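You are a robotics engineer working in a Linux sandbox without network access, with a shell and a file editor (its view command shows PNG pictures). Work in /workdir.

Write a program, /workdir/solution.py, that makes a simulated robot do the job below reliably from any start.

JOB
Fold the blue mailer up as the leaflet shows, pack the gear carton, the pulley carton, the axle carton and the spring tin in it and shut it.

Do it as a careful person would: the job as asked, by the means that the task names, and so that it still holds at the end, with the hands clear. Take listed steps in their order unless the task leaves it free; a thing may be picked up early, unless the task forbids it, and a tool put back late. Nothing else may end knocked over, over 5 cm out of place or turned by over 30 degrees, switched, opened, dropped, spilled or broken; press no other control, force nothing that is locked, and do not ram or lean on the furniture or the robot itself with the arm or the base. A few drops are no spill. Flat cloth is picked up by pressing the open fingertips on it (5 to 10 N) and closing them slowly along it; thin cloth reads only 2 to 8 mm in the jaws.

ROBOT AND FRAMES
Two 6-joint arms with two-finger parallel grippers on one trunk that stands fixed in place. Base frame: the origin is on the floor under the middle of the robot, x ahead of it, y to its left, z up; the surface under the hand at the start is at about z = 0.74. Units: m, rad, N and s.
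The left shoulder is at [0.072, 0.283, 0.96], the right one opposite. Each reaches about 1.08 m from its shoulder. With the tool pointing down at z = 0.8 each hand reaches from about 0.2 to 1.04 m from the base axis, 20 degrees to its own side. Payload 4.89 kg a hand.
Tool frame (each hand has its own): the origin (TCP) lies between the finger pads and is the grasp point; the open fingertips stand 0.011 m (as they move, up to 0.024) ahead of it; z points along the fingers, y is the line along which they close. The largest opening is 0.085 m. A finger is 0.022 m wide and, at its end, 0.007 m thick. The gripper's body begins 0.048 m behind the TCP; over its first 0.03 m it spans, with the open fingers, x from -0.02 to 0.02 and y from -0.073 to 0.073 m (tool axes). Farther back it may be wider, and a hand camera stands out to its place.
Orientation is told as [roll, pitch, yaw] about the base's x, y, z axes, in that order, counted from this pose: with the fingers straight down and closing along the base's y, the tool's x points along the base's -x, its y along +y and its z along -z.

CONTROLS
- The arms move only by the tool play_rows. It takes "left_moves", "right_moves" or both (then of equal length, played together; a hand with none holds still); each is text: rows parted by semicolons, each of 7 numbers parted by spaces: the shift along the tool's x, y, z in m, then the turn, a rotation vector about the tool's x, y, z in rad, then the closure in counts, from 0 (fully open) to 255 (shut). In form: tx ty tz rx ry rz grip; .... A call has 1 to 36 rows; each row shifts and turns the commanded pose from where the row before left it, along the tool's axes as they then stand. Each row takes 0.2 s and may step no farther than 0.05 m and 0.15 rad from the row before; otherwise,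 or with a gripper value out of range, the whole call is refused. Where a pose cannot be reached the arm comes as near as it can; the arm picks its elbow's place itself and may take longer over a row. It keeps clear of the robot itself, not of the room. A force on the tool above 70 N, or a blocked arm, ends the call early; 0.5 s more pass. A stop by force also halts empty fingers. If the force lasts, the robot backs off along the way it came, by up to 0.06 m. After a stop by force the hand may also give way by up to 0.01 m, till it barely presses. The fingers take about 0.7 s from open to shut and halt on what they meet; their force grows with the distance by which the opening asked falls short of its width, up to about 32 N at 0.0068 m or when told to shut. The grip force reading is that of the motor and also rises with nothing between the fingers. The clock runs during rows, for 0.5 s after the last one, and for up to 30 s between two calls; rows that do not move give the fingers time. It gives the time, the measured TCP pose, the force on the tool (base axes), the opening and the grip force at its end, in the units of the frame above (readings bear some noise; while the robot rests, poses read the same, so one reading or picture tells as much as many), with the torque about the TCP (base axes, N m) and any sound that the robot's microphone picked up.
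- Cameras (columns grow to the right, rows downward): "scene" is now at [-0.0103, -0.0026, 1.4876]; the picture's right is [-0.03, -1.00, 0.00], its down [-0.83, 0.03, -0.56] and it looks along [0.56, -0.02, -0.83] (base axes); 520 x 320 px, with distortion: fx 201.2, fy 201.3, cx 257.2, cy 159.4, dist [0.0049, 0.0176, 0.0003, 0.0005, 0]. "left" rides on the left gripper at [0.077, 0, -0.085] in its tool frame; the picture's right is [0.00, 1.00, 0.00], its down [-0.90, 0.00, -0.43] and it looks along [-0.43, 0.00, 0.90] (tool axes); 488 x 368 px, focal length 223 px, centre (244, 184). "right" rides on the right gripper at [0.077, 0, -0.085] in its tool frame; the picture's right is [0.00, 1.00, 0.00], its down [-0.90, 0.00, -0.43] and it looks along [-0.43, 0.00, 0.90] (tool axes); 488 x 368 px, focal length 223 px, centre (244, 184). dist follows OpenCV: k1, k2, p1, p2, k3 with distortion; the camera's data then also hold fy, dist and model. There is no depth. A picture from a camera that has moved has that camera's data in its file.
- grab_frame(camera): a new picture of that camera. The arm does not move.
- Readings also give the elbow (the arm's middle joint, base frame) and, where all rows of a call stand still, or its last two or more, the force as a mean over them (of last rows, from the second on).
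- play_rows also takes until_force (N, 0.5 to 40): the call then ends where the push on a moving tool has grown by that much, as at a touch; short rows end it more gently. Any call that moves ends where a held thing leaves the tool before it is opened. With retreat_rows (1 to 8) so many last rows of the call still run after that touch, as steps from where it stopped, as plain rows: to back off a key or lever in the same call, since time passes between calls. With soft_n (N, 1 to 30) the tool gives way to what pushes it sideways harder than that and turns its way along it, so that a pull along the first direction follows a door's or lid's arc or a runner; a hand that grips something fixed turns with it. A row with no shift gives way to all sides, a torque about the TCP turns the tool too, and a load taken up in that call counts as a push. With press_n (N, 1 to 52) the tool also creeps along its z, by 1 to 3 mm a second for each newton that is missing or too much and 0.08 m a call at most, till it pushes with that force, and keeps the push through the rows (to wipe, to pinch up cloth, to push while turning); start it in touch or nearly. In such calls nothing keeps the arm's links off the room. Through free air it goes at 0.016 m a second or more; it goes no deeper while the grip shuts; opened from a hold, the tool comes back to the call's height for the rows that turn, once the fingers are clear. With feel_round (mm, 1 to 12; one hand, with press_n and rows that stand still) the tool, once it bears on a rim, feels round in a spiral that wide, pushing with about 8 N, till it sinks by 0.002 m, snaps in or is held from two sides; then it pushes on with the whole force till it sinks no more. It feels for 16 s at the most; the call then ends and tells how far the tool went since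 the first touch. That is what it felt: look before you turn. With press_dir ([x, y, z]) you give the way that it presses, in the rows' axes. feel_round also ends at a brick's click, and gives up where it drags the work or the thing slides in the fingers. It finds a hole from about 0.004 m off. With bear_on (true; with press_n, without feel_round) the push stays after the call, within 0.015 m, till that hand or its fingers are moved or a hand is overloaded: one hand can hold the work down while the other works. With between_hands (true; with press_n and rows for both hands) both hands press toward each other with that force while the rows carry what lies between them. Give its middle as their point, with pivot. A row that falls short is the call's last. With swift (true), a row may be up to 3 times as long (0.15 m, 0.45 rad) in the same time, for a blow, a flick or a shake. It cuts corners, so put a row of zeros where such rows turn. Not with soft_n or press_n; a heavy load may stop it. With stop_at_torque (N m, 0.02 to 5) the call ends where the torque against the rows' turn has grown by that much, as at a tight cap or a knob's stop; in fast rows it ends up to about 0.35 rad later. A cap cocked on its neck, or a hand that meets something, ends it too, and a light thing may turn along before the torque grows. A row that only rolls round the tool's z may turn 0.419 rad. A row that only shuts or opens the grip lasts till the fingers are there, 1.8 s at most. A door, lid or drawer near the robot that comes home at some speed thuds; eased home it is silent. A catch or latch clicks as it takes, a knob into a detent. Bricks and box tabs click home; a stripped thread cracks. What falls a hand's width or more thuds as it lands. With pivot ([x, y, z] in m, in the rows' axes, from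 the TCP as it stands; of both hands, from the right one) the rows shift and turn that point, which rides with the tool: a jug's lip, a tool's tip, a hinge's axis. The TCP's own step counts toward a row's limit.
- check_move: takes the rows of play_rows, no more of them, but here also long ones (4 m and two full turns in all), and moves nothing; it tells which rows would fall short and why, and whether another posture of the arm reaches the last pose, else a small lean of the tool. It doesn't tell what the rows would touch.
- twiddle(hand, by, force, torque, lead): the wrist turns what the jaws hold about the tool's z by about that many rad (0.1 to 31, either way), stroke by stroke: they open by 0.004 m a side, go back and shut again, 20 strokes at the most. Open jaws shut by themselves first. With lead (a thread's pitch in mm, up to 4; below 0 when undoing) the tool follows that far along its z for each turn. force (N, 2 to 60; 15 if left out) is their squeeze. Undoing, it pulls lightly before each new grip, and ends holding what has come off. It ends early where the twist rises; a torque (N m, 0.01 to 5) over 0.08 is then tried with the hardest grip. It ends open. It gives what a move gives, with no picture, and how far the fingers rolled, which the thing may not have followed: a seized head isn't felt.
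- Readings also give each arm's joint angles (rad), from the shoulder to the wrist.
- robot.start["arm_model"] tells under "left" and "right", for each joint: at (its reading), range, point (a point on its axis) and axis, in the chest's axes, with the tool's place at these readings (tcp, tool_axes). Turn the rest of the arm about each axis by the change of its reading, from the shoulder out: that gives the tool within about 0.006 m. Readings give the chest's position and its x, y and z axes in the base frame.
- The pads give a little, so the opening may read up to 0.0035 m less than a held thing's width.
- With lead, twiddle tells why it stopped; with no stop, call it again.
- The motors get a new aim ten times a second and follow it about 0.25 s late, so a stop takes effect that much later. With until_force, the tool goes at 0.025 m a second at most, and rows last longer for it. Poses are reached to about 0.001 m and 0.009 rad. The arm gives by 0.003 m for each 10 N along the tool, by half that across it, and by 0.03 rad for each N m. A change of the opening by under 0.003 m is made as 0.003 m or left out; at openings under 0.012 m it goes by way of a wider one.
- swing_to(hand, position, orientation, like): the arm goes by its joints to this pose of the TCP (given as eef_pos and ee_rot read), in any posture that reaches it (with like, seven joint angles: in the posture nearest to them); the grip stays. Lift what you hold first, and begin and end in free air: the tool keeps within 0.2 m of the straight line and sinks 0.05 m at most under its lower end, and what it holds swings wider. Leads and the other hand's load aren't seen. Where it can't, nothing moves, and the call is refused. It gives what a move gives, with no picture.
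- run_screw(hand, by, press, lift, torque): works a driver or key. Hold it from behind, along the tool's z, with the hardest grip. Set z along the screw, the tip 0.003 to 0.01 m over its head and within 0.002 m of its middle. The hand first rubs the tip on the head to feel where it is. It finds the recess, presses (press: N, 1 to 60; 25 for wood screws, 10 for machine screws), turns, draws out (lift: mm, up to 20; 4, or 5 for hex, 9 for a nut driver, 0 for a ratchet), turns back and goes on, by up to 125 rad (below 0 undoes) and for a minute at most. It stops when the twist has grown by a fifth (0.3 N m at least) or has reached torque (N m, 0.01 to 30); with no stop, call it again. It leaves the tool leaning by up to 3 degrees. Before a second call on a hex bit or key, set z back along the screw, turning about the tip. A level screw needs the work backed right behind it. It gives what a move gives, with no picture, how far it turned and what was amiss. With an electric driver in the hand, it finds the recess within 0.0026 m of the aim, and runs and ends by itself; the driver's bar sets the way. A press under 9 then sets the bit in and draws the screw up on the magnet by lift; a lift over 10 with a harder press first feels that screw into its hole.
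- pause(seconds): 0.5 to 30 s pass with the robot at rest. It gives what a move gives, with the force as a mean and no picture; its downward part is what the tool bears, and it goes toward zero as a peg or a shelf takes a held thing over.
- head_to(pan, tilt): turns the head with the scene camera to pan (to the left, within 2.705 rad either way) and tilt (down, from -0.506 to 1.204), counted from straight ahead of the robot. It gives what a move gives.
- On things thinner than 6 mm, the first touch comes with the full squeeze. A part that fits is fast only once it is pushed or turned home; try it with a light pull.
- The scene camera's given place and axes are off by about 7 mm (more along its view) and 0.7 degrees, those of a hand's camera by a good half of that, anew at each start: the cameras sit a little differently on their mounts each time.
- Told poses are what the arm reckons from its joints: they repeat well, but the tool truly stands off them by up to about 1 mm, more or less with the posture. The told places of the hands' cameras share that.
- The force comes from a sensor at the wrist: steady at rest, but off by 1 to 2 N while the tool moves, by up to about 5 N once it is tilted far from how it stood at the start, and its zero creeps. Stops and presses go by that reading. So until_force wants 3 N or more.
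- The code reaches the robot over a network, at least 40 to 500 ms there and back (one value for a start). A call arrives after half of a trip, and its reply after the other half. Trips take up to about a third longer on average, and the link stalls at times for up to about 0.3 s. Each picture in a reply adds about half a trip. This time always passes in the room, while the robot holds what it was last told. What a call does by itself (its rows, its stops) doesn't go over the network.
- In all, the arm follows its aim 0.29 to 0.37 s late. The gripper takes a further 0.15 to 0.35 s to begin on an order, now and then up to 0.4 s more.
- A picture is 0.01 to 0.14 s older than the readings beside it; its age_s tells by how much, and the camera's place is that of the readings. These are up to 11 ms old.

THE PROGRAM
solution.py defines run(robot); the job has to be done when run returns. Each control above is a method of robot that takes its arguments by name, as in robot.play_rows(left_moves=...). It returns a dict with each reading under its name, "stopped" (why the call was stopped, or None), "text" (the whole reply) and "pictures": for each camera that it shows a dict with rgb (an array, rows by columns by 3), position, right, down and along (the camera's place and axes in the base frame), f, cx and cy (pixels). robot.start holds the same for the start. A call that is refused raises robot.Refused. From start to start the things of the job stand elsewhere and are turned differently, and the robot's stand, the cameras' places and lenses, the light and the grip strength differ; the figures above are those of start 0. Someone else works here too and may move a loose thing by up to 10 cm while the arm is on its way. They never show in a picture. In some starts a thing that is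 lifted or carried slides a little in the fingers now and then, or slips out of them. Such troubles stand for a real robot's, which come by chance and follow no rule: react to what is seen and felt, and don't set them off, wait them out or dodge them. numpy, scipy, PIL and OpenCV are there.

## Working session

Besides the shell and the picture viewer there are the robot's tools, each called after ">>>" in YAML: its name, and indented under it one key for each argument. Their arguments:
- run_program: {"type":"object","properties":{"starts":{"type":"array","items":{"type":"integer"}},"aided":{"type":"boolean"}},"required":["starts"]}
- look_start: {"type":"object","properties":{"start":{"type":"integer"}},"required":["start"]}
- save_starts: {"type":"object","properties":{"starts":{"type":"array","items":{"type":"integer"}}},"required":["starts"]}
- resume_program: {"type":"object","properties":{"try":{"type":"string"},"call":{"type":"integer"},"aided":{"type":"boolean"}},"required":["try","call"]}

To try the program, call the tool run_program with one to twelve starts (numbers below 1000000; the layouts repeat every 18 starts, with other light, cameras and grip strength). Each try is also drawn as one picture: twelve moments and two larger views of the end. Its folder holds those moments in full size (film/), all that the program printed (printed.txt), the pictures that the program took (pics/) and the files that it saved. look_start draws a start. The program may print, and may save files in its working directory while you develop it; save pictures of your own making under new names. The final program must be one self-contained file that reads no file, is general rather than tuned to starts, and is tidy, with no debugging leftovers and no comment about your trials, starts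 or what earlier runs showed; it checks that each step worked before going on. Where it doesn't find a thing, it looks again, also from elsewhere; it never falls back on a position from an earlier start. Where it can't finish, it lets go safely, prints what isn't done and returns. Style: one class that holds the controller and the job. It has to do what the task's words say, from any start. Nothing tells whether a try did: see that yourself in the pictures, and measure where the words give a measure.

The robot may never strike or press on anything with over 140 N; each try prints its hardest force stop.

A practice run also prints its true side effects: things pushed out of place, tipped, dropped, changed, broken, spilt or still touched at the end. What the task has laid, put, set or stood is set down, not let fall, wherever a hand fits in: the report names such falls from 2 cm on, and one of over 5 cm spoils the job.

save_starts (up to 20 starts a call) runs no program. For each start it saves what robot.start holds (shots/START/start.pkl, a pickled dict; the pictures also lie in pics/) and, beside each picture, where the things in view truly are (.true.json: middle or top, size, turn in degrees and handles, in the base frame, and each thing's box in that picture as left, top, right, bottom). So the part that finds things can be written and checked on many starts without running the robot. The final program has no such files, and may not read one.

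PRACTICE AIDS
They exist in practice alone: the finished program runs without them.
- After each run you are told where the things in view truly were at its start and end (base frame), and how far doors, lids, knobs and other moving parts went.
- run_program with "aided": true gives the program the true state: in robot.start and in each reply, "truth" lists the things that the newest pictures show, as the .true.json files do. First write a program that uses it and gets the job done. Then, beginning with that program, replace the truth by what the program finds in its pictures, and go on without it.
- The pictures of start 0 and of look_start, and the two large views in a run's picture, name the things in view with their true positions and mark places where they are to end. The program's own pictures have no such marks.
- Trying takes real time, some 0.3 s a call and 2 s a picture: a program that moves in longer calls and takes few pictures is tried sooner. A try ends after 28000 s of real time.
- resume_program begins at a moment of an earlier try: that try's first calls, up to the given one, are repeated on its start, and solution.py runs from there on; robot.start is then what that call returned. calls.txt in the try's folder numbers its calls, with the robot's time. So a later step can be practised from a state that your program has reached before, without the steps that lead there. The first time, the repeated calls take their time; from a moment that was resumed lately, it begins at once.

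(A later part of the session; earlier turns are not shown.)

View /workdir/runs/047_start93/film.png

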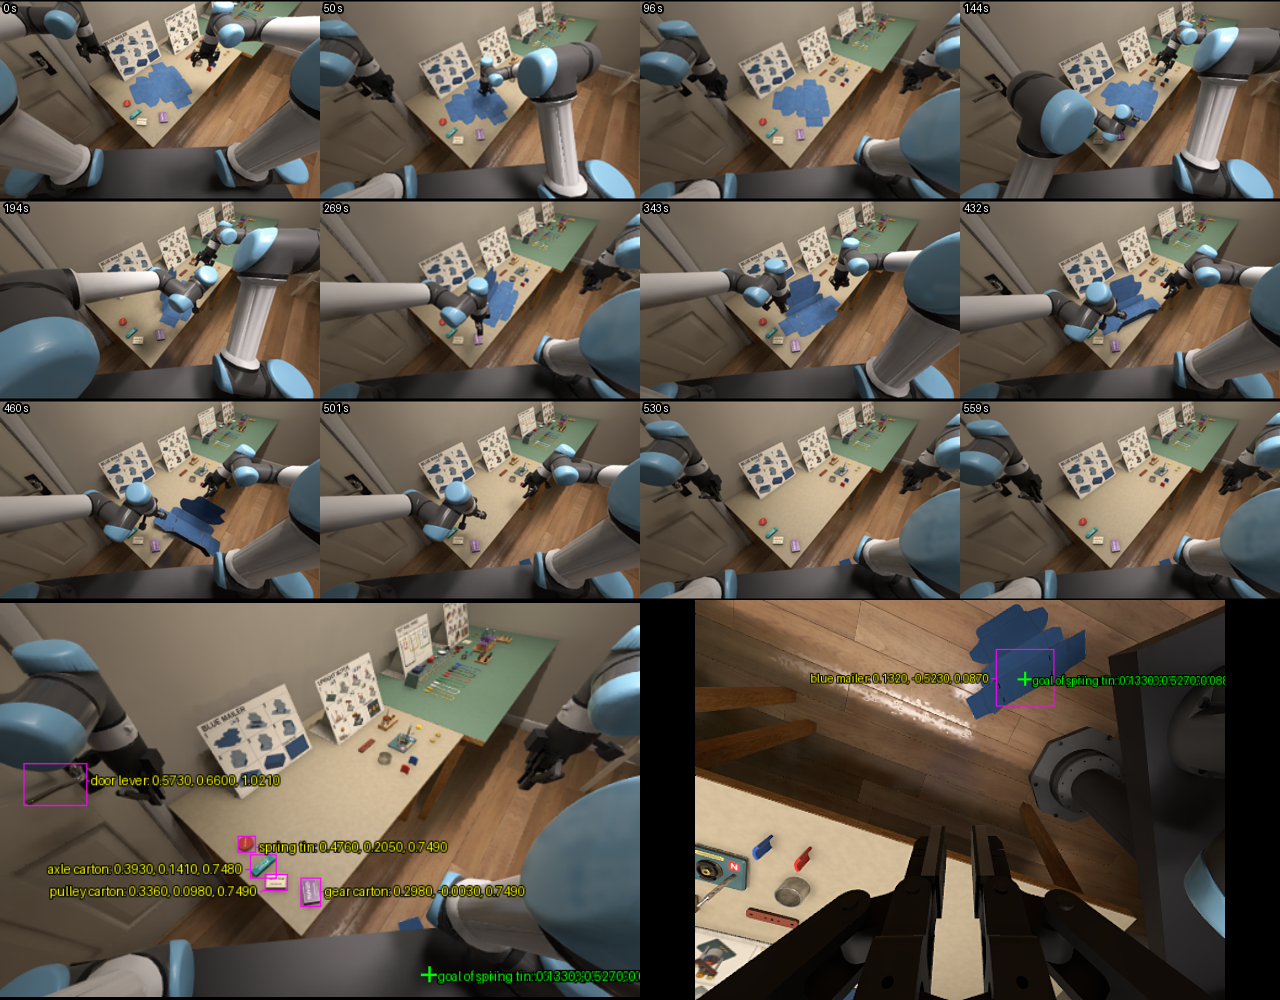

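```bash
cd /workdir; d=runs/047_start93; n=$(grep -n "^#157 " $d/log.txt | cut -d: -f1); sed -n "$((n+8)),$((n+62))p" $d/log.txt | cut -c1-180; grep -n "hardest\|force" $d/printed.txt | head
```

```text
#166 drag_flat L -195.5 9.9 168.0 e -0.3 -0.4 -0.0 F 1 1 -0 w0 o 0 0 -1 
TRK #169 0.7s sh0.74 @ 516 -133 -67 err 0.2 -0.6 0.5 back=62? lid=10?  
#170 park L -464.6 104.1 300.4 e 0.1 1.0 0.4 F 0 0 -1 w0 o -0 0 -1 
#171 park R 323.8 -262.8 299.8 e -1.4 -1.0 -0.2 F -0 0 -0 w0 o -0 1 -1 
PLAN front wall 0 516 -133 -67 -> 516 -133 -67 0.0s
#172 perch L -170.1 -69.9 199.6 e -0.1 0.1 -0.4 F -1 1 1 w85 o -0 1 -0 
#173 perch R 169.8 -69.8 199.3 e -0.2 0.2 -0.7 F 2 -0 -0 w85 o -0 0 1 
TRK #176 0.1s sh0.64 @ 517 -132 -66 err 0.8 -0.3 0.5 back=62? lid=11?  
#177 hold_panel L -178.1 0.1 26.0 e -0.0 0.0 0.9 F -0 0 0 w70 o 2 -0 -0 
#178 touch_down L -178.2 0.7 8.2 e -0.2 0.7 13.1 F 0 0 2 w70 o 2 0 -0 
#179 bear_down L -178.0 0.8 7.1 e 1.0 0.8 -3.1 F -0 -4 40 w77 o 2 0 -0 
TRK #182 0.1s sh0.64 @ 517 -133 -66 err 0.7 -0.9 0.6 back=62 lid=11?  
#183 raise_front R -84.8 -139.8 119.3 e 0.2 0.6 -0.7 F 0 1 -1 w0 o 0 -3 44 
#184 land R -84.4 -135.0 24.5 e 0.7 0.5 -0.5 F -0 1 -0 w0 o 1 -4 44 
#185 touch_down R -84.0 -134.9 -0.3 e 1.1 0.5 6.7 F -0 0 -0 w0 o 0 -3 44 
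#186 feel_edge R -84.9 -130.5 -0.6 e 0.2 0.0 0.2 F -0 -3 2 w0 o 1 -4 44 
#187 feel_edge R -84.9 -129.6 -0.6 e 0.1 -2.5 0.2 F 1 -10 4 w0 o 0 -3 44 
#188 feel_edge R -84.5 -128.7 -0.3 e 0.5 -2.8 0.5 F 0 -13 5 w0 o 0 -3 43 
#189 raise_front R -83.3 -115.5 33.0 e 1.6 -3.7 -0.5 F 4 -15 4 w0 o -0 -0 43 
#190 raise_front R -84.4 -134.9 1.3 e 0.6 0.6 0.1 F -0 0 -0 w0 o -0 -1 44 
#191 raise_front R -84.7 -107.9 39.1 e 0.3 -1.6 -0.2 F 1 -7 2 w0 o -0 -0 43 
#192 raise_front R -70.6 -21.7 28.9 e -0.6 -3.8 11.3 F -1 -20 29 w0 o 1 0 44 
#194 raise_front R -84.6 -105.4 130.1 e 0.4 0.0 0.1 F -0 0 -1 w0 o -0 0 45 
#195 perch R 171.0 -69.8 200.4 e 1.0 0.2 0.4 F 1 1 -1 w85 o -0 -0 45 
TRK #198 0.7s sh0.67 @ 521 -130 -65 err 0.4 -0.2 -0.3 front=90 back=62 lid=11? lfe=-23 rfe=-23  
=== 3 squaring the back wall  call 198 sim 426 real 801 cpu 60 mem 204
#199 rise L -176.7 -1.3 57.5 e 0.3 -1.7 -89.8 F -0 -1 0 w69 o 1 1 -1 stopped in row 3 (left hand): the held thing left the tool; the commanded pose is now the measured one
#200 rise L -176.8 0.5 148.0 e -0.1 -0.0 0.6 F 0 -1 -0 w69 o 2 0 -1 
#201 perch L -169.8 -69.9 199.8 e 0.2 0.1 -0.2 F -0 1 1 w85 o 2 -0 -0 
TRK #204 0.1s sh0.60 @ 521 -130 -65 err 0.5 0.0 -0.3 front=90? back=62? lid=11? lfe=-23 rfe=-23  
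PLAN lid 0 521 -130 -65 -> 521 -130 -65 0.0s
#205 perch L -169.6 -70.1 200.0 e 0.4 -0.0 -0.0 F -0 1 1 w85 o 2 -0 -0 
#206 perch R 169.5 -70.8 199.8 e -0.6 -0.8 -0.2 F 2 -0 -0 w85 o -0 1 1 
TRK #209 0.1s sh0.59 @ 521 -130 -65 err 0.2 0.0 -0.4 front=90? back=62? lid=11? lfe=-23 rfe=-23  
#210 hold_panel L -179.5 -1.1 25.2 e -1.3 -1.1 0.1 F 0 0 1 w70 o 2 -0 -1 
#211 touch_down L -179.6 -1.2 8.1 e -1.4 -1.2 13.1 F -0 -0 1 w70 o 2 -0 -1 
#212 bear_down L -179.5 -0.5 7.1 e -0.4 -0.4 -3.2 F 2 -3 41 w77 o 2 -0 -1 
TRK #215 0.1s sh0.61 @ 521 -130 -65 err 0.4 -0.1 -0.4 front=90 back=62 lid=11? lfe=-23 rfe=-23  
#216 press_back R -69.5 152.1 167.5 e 0.4 52.5 129.3 F -1 2 3 w6 o -4 -1 8 stopped in row 21 (right hand): the force on the tool passed its limit at 70 N (the readings are from aft
PRINT Mishap in squaring the back wall: the right hand did not get through: stopped in row 21 (right hand): the force on the tool passed its limit at 70 N (the readings are from af
#217 set_jaws R -69.4 152.9 167.1 e 0.2 0.8 -0.4 F -1 2 3 w18 o -4 -0 8 
#218 retreat R -69.6 152.1 198.3 e -0.1 -0.0 -2.0 F -1 2 -1 w18 o -4 -0 8 
#219 rise L -178.0 0.1 84.8 e 1.1 0.4 -64.9 F 1 -0 0 w69 o -1 2 -0 stopped in row 3 (left hand): the held thing left the tool; the commanded pose is now the measured one
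#220 rise L -179.5 -0.4 149.9 e -0.5 -0.1 0.2 F -0 -0 0 w69 o -2 1 -1 
#221 perch L -169.7 -69.8 200.4 e 0.3 0.1 0.5 F -1 1 1 w85 o -2 2 -0 
#222 perch L -169.4 -70.1 200.1 e 0.6 -0.1 0.2 F -1 0 1 w85 o -2 2 -0 
#223 perch R 169.5 -70.5 198.6 e -0.5 -0.6 -1.3 F 2 0 -0 w85 o -0 1 1 
TRK #226 1.1s sh0.14 @ 521 -130 -65 err 355.4 319.9 -93.4 front=89 back=33(+29) lid=43(-32) lfe=-23 rfe=-23? BAD back,lid,x,y,yaw LOST
#227 park L -465.2 107.2 299.5 e -0.3 -0.4 -0.5 F 0 1 -0 w0 o 2 0 -1 
#228 park R 319.8 -274.4 300.3 e -0.0 -0.3 0.3 F -0 -0 -1 w0 o 0 0 -1 
TRK #231 1.0s sh0.13 @ 521 -130 -65 err 389.4 392.9 -71.4 front=90? back=62? lid=11? lfe=-23? rfe=-23? BAD x,y,yaw LOST
PRINT Mishap in squaring the back wall: the mailer was lost from sight.
#232 set_jaws L -464.9 107.5 299.2 e 0.0 0.0 0.0 F 0 -0 -1 w13 o -0 1 -0 
#233 retreat L -464.9 107.5 299.2 e 0.0 0.0 0.0 F 0 0 -1 w13 o -0 1 -1 
#234 set_jaws R 320.1 -274.4 299.8 e 0.0 0.0 -0.1 F -0 0 -1 w13 o 0 -0 -1 
```

```bash
cd /workdir; d=runs/047_start73; grep -nE "^(PLAN|TRK|PRINT|===)|drag_flat|!|set_jaws R" $d/log.txt | cut -c1-190 | sed -n '1,75p'
```

```text
1:=== 0 finding the blank  call 0 sim 0 real 0 cpu 0 mem 86
23:=== 1 lifting the back wall  call 27 sim 57 real 96 cpu 6 mem 183
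24:TRK #30 0.1s sh0.54 @ 378 -500 -97 err -0.5 0.5 0.5   
25:PLAN back wall 1 378 -500 -97 -> 368 -490 -92 5.4s
44:PLAN back wall 1 378 -500 -97 -> 368 -490 -92 5.4s
45:#50 drag_flat L -189.8 -0.7 27.4 e 0.2 -0.8 -0.6 F 0 -0 0 w0 o 0 0 0 
46:#51 drag_flat R 189.5 -1.1 29.1 e -0.5 -0.9 1.1 F 0 0 0 w0 o 0 -0 0 
47:#52 drag_flat L -200.4 -37.7 167.6 e -0.3 -0.7 -0.4 F 0 0 -1 w0 o 0 1 -0 
48:TRK #55 0.8s sh0.63 @ 371 -491 -93 err -1.2 1.4 0.1   
51:PLAN back wall 0 371 -491 -93 -> 371 -491 -93 0.0s
54:TRK #62 0.1s sh0.65 @ 371 -491 -93 err -0.7 1.2 0.1   
58:TRK #68 0.1s sh0.60 @ 371 -491 -93 err -0.7 0.9 -0.0   
75:TRK #88 0.6s sh0.61 @ 372 -491 -93 err -0.4 0.8 0.1 back=68 lid=15?  
76:=== 2 raising the front wall  call 88 sim 188 real 366 cpu 20 mem 198
80:TRK #94 0.1s sh0.64 @ 372 -491 -93 err -0.5 0.6 0.1 back=68? lid=15?  
81:PLAN front wall 14 372 -491 -93 -> 452 -351 -98 4.3s
120:PLAN front wall 16 372 -491 -93 -> 462 -331 -98 4.6s
121:#135 drag_flat L -190.0 -0.3 26.5 e -0.0 -0.3 -1.5 F -0 0 0 w0 o 1 1 0 
122:#136 drag_flat R 190.3 -0.2 29.7 e 0.4 -0.1 1.7 F 1 -0 0 w0 o 0 -0 0 
123:#137 drag_flat L -275.3 30.3 166.3 e -1.2 -0.3 -1.7 F 0 -0 -1 w0 o 1 0 0 
124:TRK #140 0.6s sh0.50 @ 380 -434 -97 err -0.8 0.7 0.5 back=65? lid=14?  
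127:PLAN front wall 10 380 -434 -97 -> 460 -334 -92 4.2s
128:#143 drag_flat L -189.0 -0.1 28.5 e 1.0 -0.0 0.5 F 1 -0 1 w0 o 1 0 0 
129:#144 drag_flat R 190.4 -0.8 28.4 e 0.3 -0.8 0.4 F 1 0 0 w0 o 1 -0 1 
130:#145 drag_flat L -253.1 76.0 2.7 e 29.0 14.1 -165.3 F -1 -1 2 w0 o 1 -0 6 stopped in row 23 (right hand): the force on the tool passed its limit at 70 N (the readings are from after th
131:PRINT Mishap in raising the front wall: the hands did not get through: stopped in row 23 (right hand): the force on the tool passed its limit at 70 N (the readings are from after the sto
135:#149 set_jaws R 117.8 -3.8 3.1 e -0.1 -0.0 0.5 F 0 0 2 w13 o 0 -0 0 
140:TRK #156 0.7s sh0.66 @ 414 -386 -108 err -1.0 0.2 0.2 back=64? lid=14?  
141:   ! left hand out of reach, approached as far as the arm can: row 1 (row 1: the arm would meet the other arm; short by 0.026 m and 0.0 rad)
143:PRINT Mishap in raising the front wall: the left hand did not get through: out of reach.
146:#160 set_jaws R 237.0 -55.7 199.3 e 0.1 0.0 0.0 F 1 1 1 w85 o 1 0 -1 
148:   ! right hand out of reach, approached as far as the arm can: row 1 (row 1: the arm would meet the other arm; short by 0.031 m and 0.052 rad)
150:PRINT Mishap in raising the front wall: the right hand did not get through: out of reach.
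153:#165 set_jaws R 236.9 -55.7 199.3 e -0.1 -0.0 0.0 F 1 0 1 w85 o 1 0 -0 
157:TRK #171 0.1s sh0.59 @ 414 -385 -108 err -0.8 0.6 0.2 back=63? lid=13  
164:=== again
165:TRK #179 0.1s sh0.61 @ 414 -386 -108 err -1.3 0.1 0.2 back=63 lid=13  
166:PLAN front wall 7 414 -386 -108 -> 484 -346 -98 4.4s
185:PLAN front wall 11 414 -386 -108 -> 494 -276 -78 4.5s
204:PLAN front wall 11 414 -386 -108 -> 494 -276 -78 4.3s
205:#218 drag_flat L -189.8 0.9 27.6 e 0.1 1.0 -0.4 F 0 0 0 w0 o 0 1 -0 
206:#219 drag_flat R 190.7 0.1 28.4 e 0.7 0.1 0.4 F 1 1 0 w0 o -0 -0 0 
207:#220 drag_flat L -249.6 -1.7 3.0 e 28.9 28.7 -165.0 F -0 0 0 w0 o 1 0 2 stopped in row 21 (right hand): the force on the tool passed its limit at 70 N (the readings are from after th
208:PRINT Mishap in raising the front wall: the hands did not get through: stopped in row 21 (right hand): the force on the tool passed its limit at 70 N (the readings are from after the sto
212:#224 set_jaws R 128.6 20.4 2.7 e -0.1 0.2 0.3 F 0 0 4 w13 o 0 -0 -1 
217:TRK #231 0.7s sh0.59 @ 434 -340 -107 err -0.4 0.6 0.1 back=62? lid=12?  
224:=== again
225:TRK #239 0.1s sh0.65 @ 433 -341 -107 err -0.7 0.1 0.2 back=62 lid=13  
226:PLAN front wall 13 433 -341 -107 -> 483 -211 -77 4.8s
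245:PLAN front wall 13 433 -341 -107 -> 483 -211 -77 4.8s
246:#259 drag_flat L -190.2 -0.1 28.2 e -0.2 -0.1 0.2 F 0 0 0 w0 o -0 1 0 
247:#260 drag_flat R 189.9 -0.5 28.0 e -0.1 -0.4 0.0 F 0 1 1 w0 o -0 -0 0 
248:#261 drag_flat L -273.9 -34.5 168.7 e -0.2 -0.8 0.7 F -0 -0 -1 w0 o 0 1 -0 
249:TRK #264 0.8s sh0.72 @ 441 -276 -104 err -1.4 0.6 -0.1 back=61? lid=12?  
252:PLAN front wall 0 441 -276 -104 -> 441 -276 -104 0.0s
255:TRK #271 0.1s sh0.63 @ 441 -277 -104 err -1.0 0.4 -0.1 back=61? lid=12?  
259:TRK #277 0.1s sh0.60 @ 441 -277 -104 err -1.1 0.2 -0.2 back=61 lid=12?  
274:TRK #295 0.7s sh0.57 @ 448 -278 -103 err -0.5 0.5 0.0 front=90 back=61 lid=12? lfe=-22 rfe=-22  
275:=== 3 squaring the back wall  call 295 sim 598 real 1106 cpu 70 mem 199
279:TRK #301 0.1s sh0.59 @ 448 -278 -103 err -0.3 0.5 0.1 front=90? back=62? lid=12? lfe=-22 rfe=-22  
280:PLAN lid 5 448 -278 -103 -> 468 -298 -78 3.9s
290:TRK #313 0.7s sh0.66 @ 465 -297 -78 err -0.6 0.5 -0.2 front=90 back=61 lid=12 lfe=-22 rfe=-22  
292:PLAN lid 0 465 -297 -78 -> 465 -297 -78 0.0s
295:TRK #319 0.1s sh0.58 @ 466 -297 -78 err 0.1 1.1 -0.1 front=90? back=62? lid=12? lfe=-22 rfe=-22  
299:TRK #325 0.1s sh0.58 @ 466 -297 -78 err 0.3 0.9 -0.2 front=90 back=61 lid=12? lfe=-22 rfe=-22  
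304:TRK #333 0.6s sh0.49 @ 466 -297 -78 err -0.3 0.6 -0.3 front=81? back=94 lid=10? tuck=15(-16) lfe=-22 lbe=-18 rfe=-22 rbe=-19? BAD tuck 
305:=== 4 straightening the lid  call 333 sim 677 real 1266 cpu 76 mem 199
313:TRK #343 0.8s sh0.55 @ 466 -297 -78 err -0.3 0.6 -0.4 front=80 back=89 lfe=-22 lbe=-18 rfe=-22 rbe=-19?  
314:=== 5 folding the right back ear  call 343 sim 700 real 1319 cpu 77 mem 199
318:TRK #349 0.2s sh0.62 @ 466 -297 -78 err -0.5 0.8 -0.3 front=81? back=88? tuck=15(-17) lfe=-22 lbe=-18? rfe=-22 rbe=-19? BAD tuck 
319:PLAN right ears 0 466 -297 -78 -> 466 -297 -78 0.0s
322:TRK #354 0.2s sh0.62 @ 466 -297 -78 err -0.3 1.0 -0.3 front=81? back=88? tuck=15(-17) lfe=-22 lbe=-19? rfe=-22 rbe=-19? BAD tuck 
327:TRK #361 0.2s sh0.58 @ 460 -299 -78 err 0.2 0.3 -0.2 front=90(-4) back=86 lfe=-22 lbe=-18 rfe=-21? rbe=-18?  
333:TRK #370 0.7s sh0.59 @ 460 -299 -78 err 0.1 0.8 -0.1 front=90(-2) back=83(+2) lfe=-22 lbe=-18 rfe=-21? rbe=90?  
334:=== 6 folding the right front ear  call 370 sim 742 real 1439 cpu 78 mem 199
```

View /workdir/runs/047_start73/film.png

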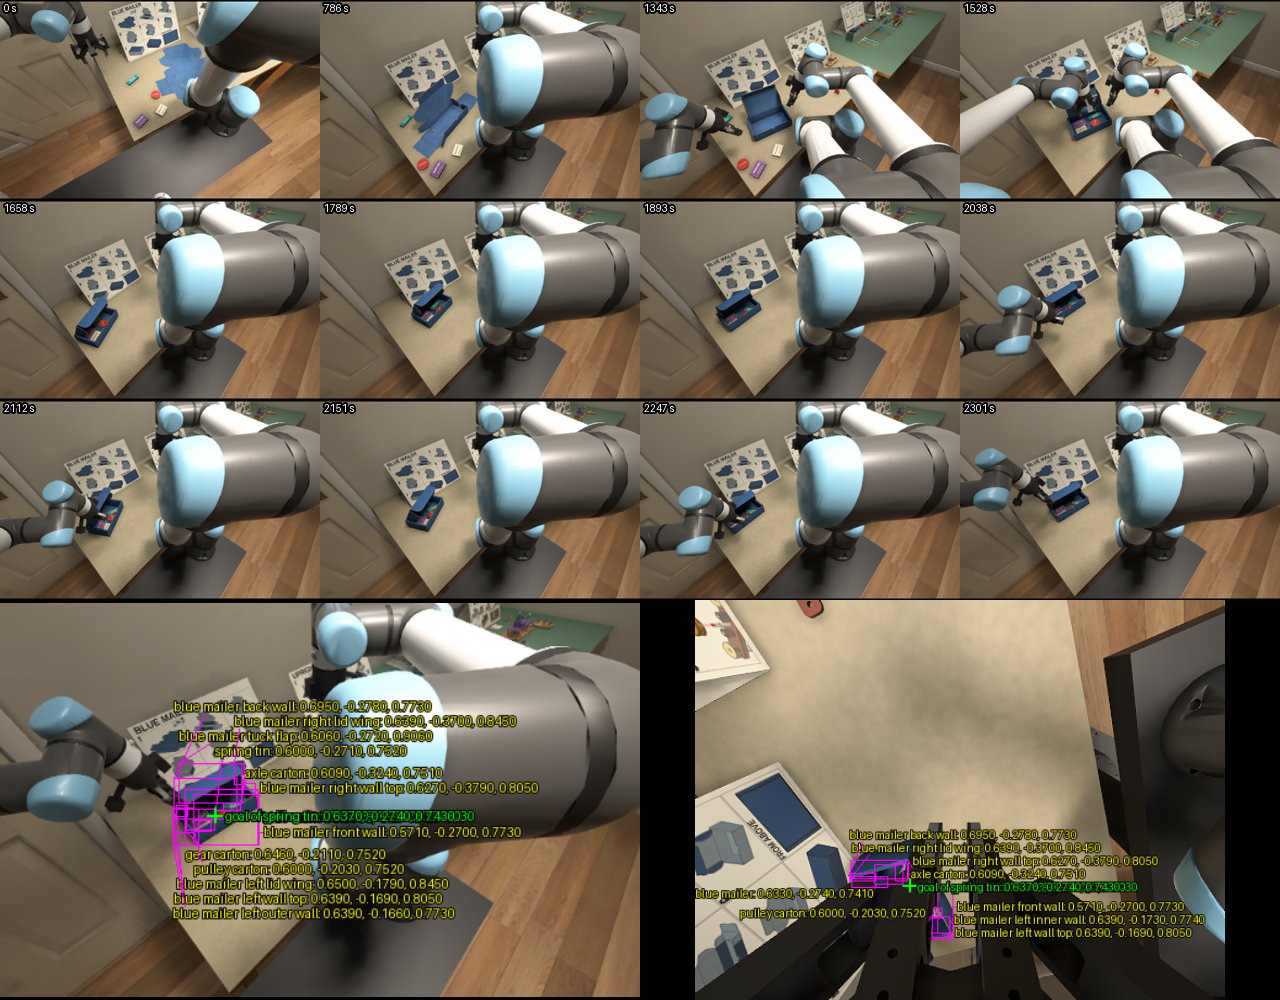

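```bash
cd /workdir; d=runs/047_start73; sed -n '334,$p' $d/log.txt | grep -E "^(PLAN|TRK|PRINT|===)|shut_lid|hold_rim|!|drag_by|pinch_wall" | cut -c1-210 | grep -v "^TRK.*0\.[12]s" | sed -n '1,110p'
```

```text
=== 6 folding the right front ear  call 370 sim 742 real 1439 cpu 78 mem 199
TRK #378 0.8s sh0.57 @ 460 -299 -78 err 0.1 0.9 -0.1 front=90 back=83(+2) lfe=-22 lbe=-18 rfe=88(-16) rbe=90? BAD rfe 
PRINT Mishap in folding the right front ear: the fold did not stay.
TRK #388 0.9s sh0.60 @ 460 -299 -78 err 0.4 1.0 -0.2 front=90? back=84? lfe=-22 lbe=-19? rfe=88(+2) rbe=88(+2)  
=== again
=== 7 folding the left back ear  call 393 sim 784 real 1543 cpu 81 mem 199
PLAN left side 0 459 -300 -78 -> 459 -300 -78 0.0s
#402 pinch_wall R 75.1 -61.9 129.8 e 0.2 -0.2 -0.2 F 1 1 -1 w35 o -1 -1 0 
#403 pinch_wall R 44.1 -61.8 38.5 e -0.9 -0.0 0.5 F 1 1 0 w35 o -1 -1 0 
#404 pinch_wall R 44.5 -61.4 38.1 e -0.4 0.3 0.1 F 1 2 -0 w3 o -1 -1 0 
TRK #417 0.6s sh0.60 @ 460 -300 -78 err -0.8 0.9 -0.4 front=90 back=85 lfe=-22 lbe=89? rfe=88(+4) rbe=88  
=== 8 folding the left front ear  call 417 sim 824 real 1650 cpu 83 mem 199
TRK #425 0.7s sh0.61 @ 460 -300 -78 err -0.9 0.9 -0.3 front=90 back=85 lfe=88(+3) lbe=89? rfe=88(+4) rbe=88  
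=== 9 rolling the left wall  call 425 sim 845 real 1717 cpu 84 mem 199
   ! heard: click, click
TRK #462 0.6s sh0.56 @ 461 -300 -79 err -0.9 0.7 -0.6 front=90 back=88(-3) lfe=90 lbe=89? low=89? lr=91 liw=88 rfe=88(+4) rbe=88(+2)  
=== 10 rolling the right wall  call 462 sim 931 real 1969 cpu 84 mem 199
PLAN right side 0 462 -300 -78 -> 462 -300 -78 0.0s
#474 pinch_wall L -74.8 -62.2 131.0 e 0.1 -0.4 1.0 F -0 -1 -0 w35 o 1 1 0 
#475 pinch_wall L -44.1 -62.8 39.2 e 0.8 -0.9 1.2 F -0 -1 -1 w35 o 1 1 0 
#476 pinch_wall L -43.9 -62.6 39.0 e 1.0 -0.7 1.0 F -0 -1 -0 w3 o 1 1 0 
   ! heard: click, click
TRK #514 0.6s sh0.61 @ 463 -302 -78 err -0.5 0.4 -0.2 front=90 back=89 lfe=91? lbe=89? low=90 lr=91 liw=88 rfe=90(+2) rbe=90? row=90? rr=95(-3) riw=86  
=== 11 folding the right wing  call 514 sim 1034 real 2269 cpu 86 mem 199
TRK #530 0.7s sh0.58 @ 463 -298 -77 err -0.1 0.7 0.4 front=91 back=91(+2) lid=5(-2) lfe=91? lbe=89? low=90 lr=91 liw=88(-2) rfe=90(+2) rbe=90? row=90? rr=92? riw=86 rw=58  
PRINT Mishap in folding the right wing: the fold did not stay.
TRK #540 0.6s sh0.57 @ 463 -299 -77 err -0.3 1.0 -0.0 front=90? back=93? lid=5(-2) tuck=14(-16) lfe=91? lbe=89? low=90 lr=91 liw=88(-2) rfe=90(+2) rbe=90? row=90 rr=94(-2) riw=86 rw=58 BAD tuck 
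=== again
PLAN right side 0 462 -300 -77 -> 462 -300 -77 0.0s
#554 pinch_wall L -74.0 -60.7 130.5 e 1.0 0.6 0.5 F -1 -1 -1 w35 o 1 1 1 
#555 pinch_wall L -44.6 -60.7 37.8 e 0.4 0.6 -0.2 F -0 -1 -0 w35 o 1 1 1 
#556 pinch_wall L -44.2 -61.1 38.5 e 0.8 0.3 0.5 F -1 -1 -1 w3 o 0 1 1 
TRK #576 0.5s sh0.60 @ 465 -300 -77 err -0.2 0.9 0.1 front=90 back=91 lfe=91? lbe=89? low=90 lr=91 liw=89(-2) rfe=90(+3) rbe=90? row=90? rr=92? riw=86 rw=94  
=== 12 folding the left wing  call 576 sim 1172 real 2617 cpu 90 mem 199
PLAN lid flaps 15 465 -300 -77 -> 525 -150 -62 1.8s
#586 pinch_wall L -75.6 -61.9 129.3 e -0.5 -0.4 -0.6 F -1 -1 -1 w35 o 1 1 1 
#587 pinch_wall L -45.3 -61.6 37.2 e -0.1 -0.1 -0.7 F -1 -1 -0 w35 o 1 1 1 
#588 pinch_wall L -45.7 -61.2 37.8 e -0.6 0.3 -0.1 F -0 -1 -1 w3 o 1 1 1 
#589 drag_by_wall L -123.5 -42.3 38.1 e -0.4 1.2 0.2 F 0 -1 -2 w3 o 1 1 1 
TRK #594 0.6s sh0.62 @ 465 -219 -77 err -0.7 0.8 0.0 front=90 back=91 tuck=14(-16) lfe=91? lbe=89? low=90 lr=91 liw=89(-2) rfe=90(+3) rbe=90? row=90? rr=93(-2) riw=87? rw=94 BAD tuck 
PLAN lid flaps 0 465 -219 -77 -> 465 -219 -77 0.0s
#601 pinch_wall R 61.7 -61.6 130.5 e -0.2 -0.1 0.4 F 1 1 0 w36 o -0 -1 -0 
#602 pinch_wall R 31.4 -61.3 38.9 e -0.5 0.2 0.8 F 1 1 1 w36 o -1 -1 -0 
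#603 pinch_wall R 31.8 -61.1 38.2 e -0.2 0.5 0.2 F 0 1 1 w3 o -1 -1 -0 
TRK #625 0.6s sh0.50 @ 470 -220 -78 err -1.5 0.9 -0.0 front=90 back=91(+2) lid=4(-2) lfe=90 lbe=89? low=91? lr=92? liw=89(-2) lw=94? rfe=90(+3) rbe=90? row=90 rr=93 riw=86 rw=94  
=== 13 creasing the tuck flap  call 625 sim 1274 real 2836 cpu 93 mem 199
TRK #636 0.6s sh0.49 @ 471 -220 -78 err -1.3 1.2 0.3 front=89 back=90(+4) lid=-29? tuck=49? lfe=90 lbe=89? low=91? lr=90(+2) liw=89(-2) lw=95? rfe=90(+3) rbe=90? row=90 rr=93 riw=86 rw=94  
=== 14 packing the gear carton  call 636 sim 1300 real 2912 cpu 94 mem 199
PLAN packing 6 471 -220 -78 -> 431 -280 -108 1.6s
#646 pinch_wall L -75.1 -62.8 129.8 e 0.0 -0.7 -0.3 F -1 -1 -1 w36 o 1 0 2 
#647 pinch_wall L -45.5 -63.1 37.1 e -0.4 -1.0 -1.0 F -1 -1 -1 w36 o 1 1 1 
#648 pinch_wall L -45.4 -63.2 36.8 e -0.4 -1.0 -1.2 F -1 -1 -1 w3 o 1 1 2 
#649 drag_by_wall L -20.5 -84.6 37.2 e -0.5 -1.4 -0.7 F -1 -1 -1 w3 o 1 1 1 
TRK #654 0.7s sh0.71 @ 428 -281 -108 err -0.3 0.5 0.2 front=90 back=90(+4) lid=-21(-7) tuck=49 lfe=91? lbe=89? low=90 lr=90(+2) liw=89(-2) lw=94 rfe=92? rbe=90? row=90? rr=93 riw=87? rw=94(-2) BAD lid 
PLAN packing 0 428 -281 -108 -> 428 -281 -108 0.0s
=== 15 packing the pulley carton  call 696 sim 1393 real 3044 cpu 99 mem 199
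=== 16 packing the axle carton  call 732 sim 1449 real 3122 cpu 102 mem 199
=== 17 packing the spring tin  call 766 sim 1500 real 3197 cpu 105 mem 199
=== 18 checking the contents  call 789 sim 1532 real 3248 cpu 107 mem 199
=== 19 shutting the lid  call 794 sim 1539 real 3259 cpu 108 mem 199
PLAN shutting 13 431 -281 -108 -> 531 -151 -58 1.3s
#801 pinch_wall L -75.4 -62.0 130.2 e -0.4 -0.2 0.2 F -0 -1 -1 w35 o 1 1 1 
#802 pinch_wall L -44.9 -62.3 38.5 e 0.1 -0.4 0.5 F -1 -0 -1 w35 o 1 1 1 
#803 pinch_wall L -45.3 -62.2 38.1 e -0.3 -0.3 0.1 F -1 -1 -1 w3 o 1 1 1 
#804 drag_by_wall L -106.0 -51.8 37.7 e 0.0 -0.2 -0.3 F 1 -1 -1 w3 o 1 1 1 
TRK #809 0.6s sh0.65 @ 480 -201 -83 err -1.3 0.6 -0.0 front=90 back=90(+2) lid=-22(-5) tuck=49(+2) lfe=91? lbe=89? low=90 lr=90(+2) liw=89(-2) lw=94 rfe=90(+3) rbe=90? row=89? rr=93 riw=87? rw=91  
PLAN shutting 5 480 -201 -83 -> 530 -151 -58 1.5s
#812 pinch_wall L -74.8 -61.3 129.5 e 0.2 -0.2 -0.5 F -1 -1 -1 w35 o 1 0 1 
#813 pinch_wall L -44.5 -61.2 37.8 e 0.5 -0.1 -0.2 F -1 -1 -1 w35 o 1 0 1 
#814 pinch_wall L -44.1 -61.3 37.2 e 0.9 -0.2 -0.8 F -0 -1 -1 w3 o 1 0 1 
#815 drag_by_wall L -58.6 -19.1 37.2 e -0.1 -0.5 -0.8 F -0 -2 -1 w3 o 1 0 1 
TRK #820 0.6s sh0.61 @ 530 -152 -58 err -0.4 0.2 -0.1 front=90 back=90(+2) lid=-21(-6) tuck=49(+2) lfe=91? lbe=89? low=90 lr=90(+2) liw=87? lw=94 rfe=90(+3) rbe=90? row=90? rr=93 riw=87? rw=91 BAD lid 
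PLAN shutting 0 530 -152 -58 -> 530 -152 -58 0.0s
#827 hold_rim R 112.8 -5.1 77.8 e 0.4 -0.1 0.6 F 1 1 1 w50 o -1 -0 0 
#833 shut_lid L -0.0 108.8 210.9 e -0.0 -0.6 -0.1 F -1 -0 -1 w0 o -1 -3 26 
#834 shut_lid L 0.2 -45.2 128.9 e 0.1 -2.6 2.5 F -0 -5 5 w0 o -0 -2 26 
#835 shut_lid L 0.1 -61.8 69.3 e 0.1 -2.1 2.2 F -1 -5 5 w0 o 2 -2 25 
#836 shut_lid L 0.1 -76.2 66.8 e 0.2 -0.7 -0.3 F -2 -1 1 w0 o 2 -2 25 
#837 shut_lid L 0.4 -47.0 106.2 e 0.4 -2.0 1.2 F -0 -4 2 w0 o 2 -2 26 
TRK #847 0.7s sh0.53 @ 544 -143 -64 err -0.2 0.8 -0.4 front=90? back=92? lid=30(-3) tuck=61(+2) lfe=90 lbe=89? low=90 lr=90(+2) liw=89(-2) lw=94 rfe=92? rbe=90? row=90 rr=93 riw=86 rw=91  
PRINT Mishap in shutting the lid: the fold did not stay.
TRK #856 0.7s sh0.53 @ 544 -143 -64 err -0.2 0.8 -0.3 front=90? back=92? lid=30(-2) tuck=61(+2) lfe=91? lbe=89? low=90 lr=90(+2) liw=89(-2) lw=94 rfe=92? rbe=90? row=90 rr=93 riw=86 rw=91  
=== again
PLAN shutting 1 543 -144 -64 -> 533 -144 -59 1.5s
#866 pinch_wall L -75.5 -61.6 129.0 e -0.5 0.0 -1.0 F -2 -0 -0 w35 o 2 0 1 
#867 pinch_wall L -45.6 -61.7 37.4 e -0.6 -0.2 -0.6 F -2 -1 1 w35 o 1 0 1 
#868 pinch_wall L -45.3 -61.7 36.7 e -0.3 -0.1 -1.3 F -1 -1 -1 w0 o 1 -0 1 
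#869 drag_by_wall L -44.2 -73.4 37.0 e -0.5 0.8 -1.0 F -1 -1 -1 w0 o 1 0 1 
TRK #874 1.1s sh0.55 @ 595 -171 -69 err 0.2 0.9 0.3 front=90 back=91 lid=31 tuck=61(+3) lfe=91? lbe=89? low=90 lr=90(+2) liw=89(-2) lw=94 rfe=92? rbe=90? row=90? rr=93 riw=86 rw=91  
PLAN shutting 6 595 -171 -69 -> 545 -161 -54 1.4s
#877 pinch_wall L -74.5 -61.9 129.8 e 0.6 -0.2 -0.2 F -1 -1 -1 w36 o 1 0 1 
#878 pinch_wall L -45.5 -54.9 59.7 e -0.7 5.4 20.9 F -14 4 41 w41 o 1 0 1 
#879 pinch_wall L -44.4 -62.0 37.5 e 0.7 -0.4 -0.5 F -1 -1 -1 w0 o 1 0 1 
#880 drag_by_wall L -54.3 -113.7 37.6 e 0.7 0.3 -0.4 F -1 -0 -1 w0 o 1 0 1 
TRK #885 1.0s sh0.60 @ 621 -210 -80 err -0.7 1.0 -0.1 front=90 back=89(+2) lid=31(-2) tuck=61(+3) lfe=90 lbe=89? low=90 lr=89(+3) liw=90(-3) lw=94 rfe=92? rbe=90? row=90? rr=89(+2) riw=87? rw=91  
PLAN shutting 9 621 -210 -80 -> 531 -170 -55 1.4s
#888 pinch_wall L -73.8 -62.4 129.9 e 1.3 -0.2 -0.2 F -2 -1 -0 w36 o 1 1 1 
#889 pinch_wall L -47.4 -58.1 63.8 e -2.3 2.7 25.4 F -22 -9 50 w38 o 1 1 1 
#890 pinch_wall L -44.3 -58.5 65.3 e 0.4 3.0 27.2 F -10 -4 53 w0 o 1 1 1 
#891 drag_by_wall L -38.4 -87.6 37.2 e 25.5 63.5 -0.8 F -1 -1 -1 w0 o 1 1 1 stopped in row 7 (left hand): the held thing left the tool; the commanded pose is now the measured one
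#892 drag_by_wall L -64.1 -147.0 38.0 e 0.1 0.3 -0.0 F -0 -1 -1 w0 o 1 1 1 
TRK #897 1.0s sh0.32 @ 639 -243 -88 err -0.4 10.7 -0.3 front=89 back=89 lid=28 tuck=61(+3) lfe=90 lbe=89? low=90 lr=89(+3) liw=90(-3) lw=94 rfe=92? rbe=90? row=90? rr=89(+2) riw=87? rw=91 BAD y 
PLAN shutting 11 639 -243 -88 -> 539 -173 -53 1.4s
#900 pinch_wall L -75.7 -62.2 129.8 e -0.8 -0.5 -0.2 F -2 -1 -1 w35 o 1 1 1 
#901 pinch_wall L -46.0 -63.5 48.9 e -1.7 -3.1 10.7 F -14 -19 20 w34 o 1 1 1 
#902 pinch_wall L -44.8 -59.8 41.3 e -0.1 1.6 3.2 F -3 1 6 w3 o 1 1 1 
#903 drag_by_wall L -63.1 -149.9 41.4 e 0.5 2.0 3.4 F -0 5 8 w3 o 0 1 1 
TRK #908 1.1s sh0.25 @ 639 -243 -88 err 69.6 1.7 -24.3 front=89 back=90 lid=21(+7) tuck=53(+11) lfe=90 lbe=89? low=90 lr=89(+4) liw=87? lw=94 rfe=90(+3) rbe=90? row=90? rr=89(+3) riw=87? rw=91 BAD lid,tuck,x,ya
TRK #912 0.7s sh0.50 @ 566 -247 -63 err -1.8 -0.1 -0.2 front=89 back=87? lid=21(+4) tuck=51(+13) lfe=91? lbe=89? low=90? lr=92? liw=87? lw=94 rfe=90(+3) rbe=90 row=90 rr=89(+3) riw=90(-3) rw=91 BAD tuck 
PLAN shutting 7 566 -247 -63 -> 536 -177 -53 1.5s
```

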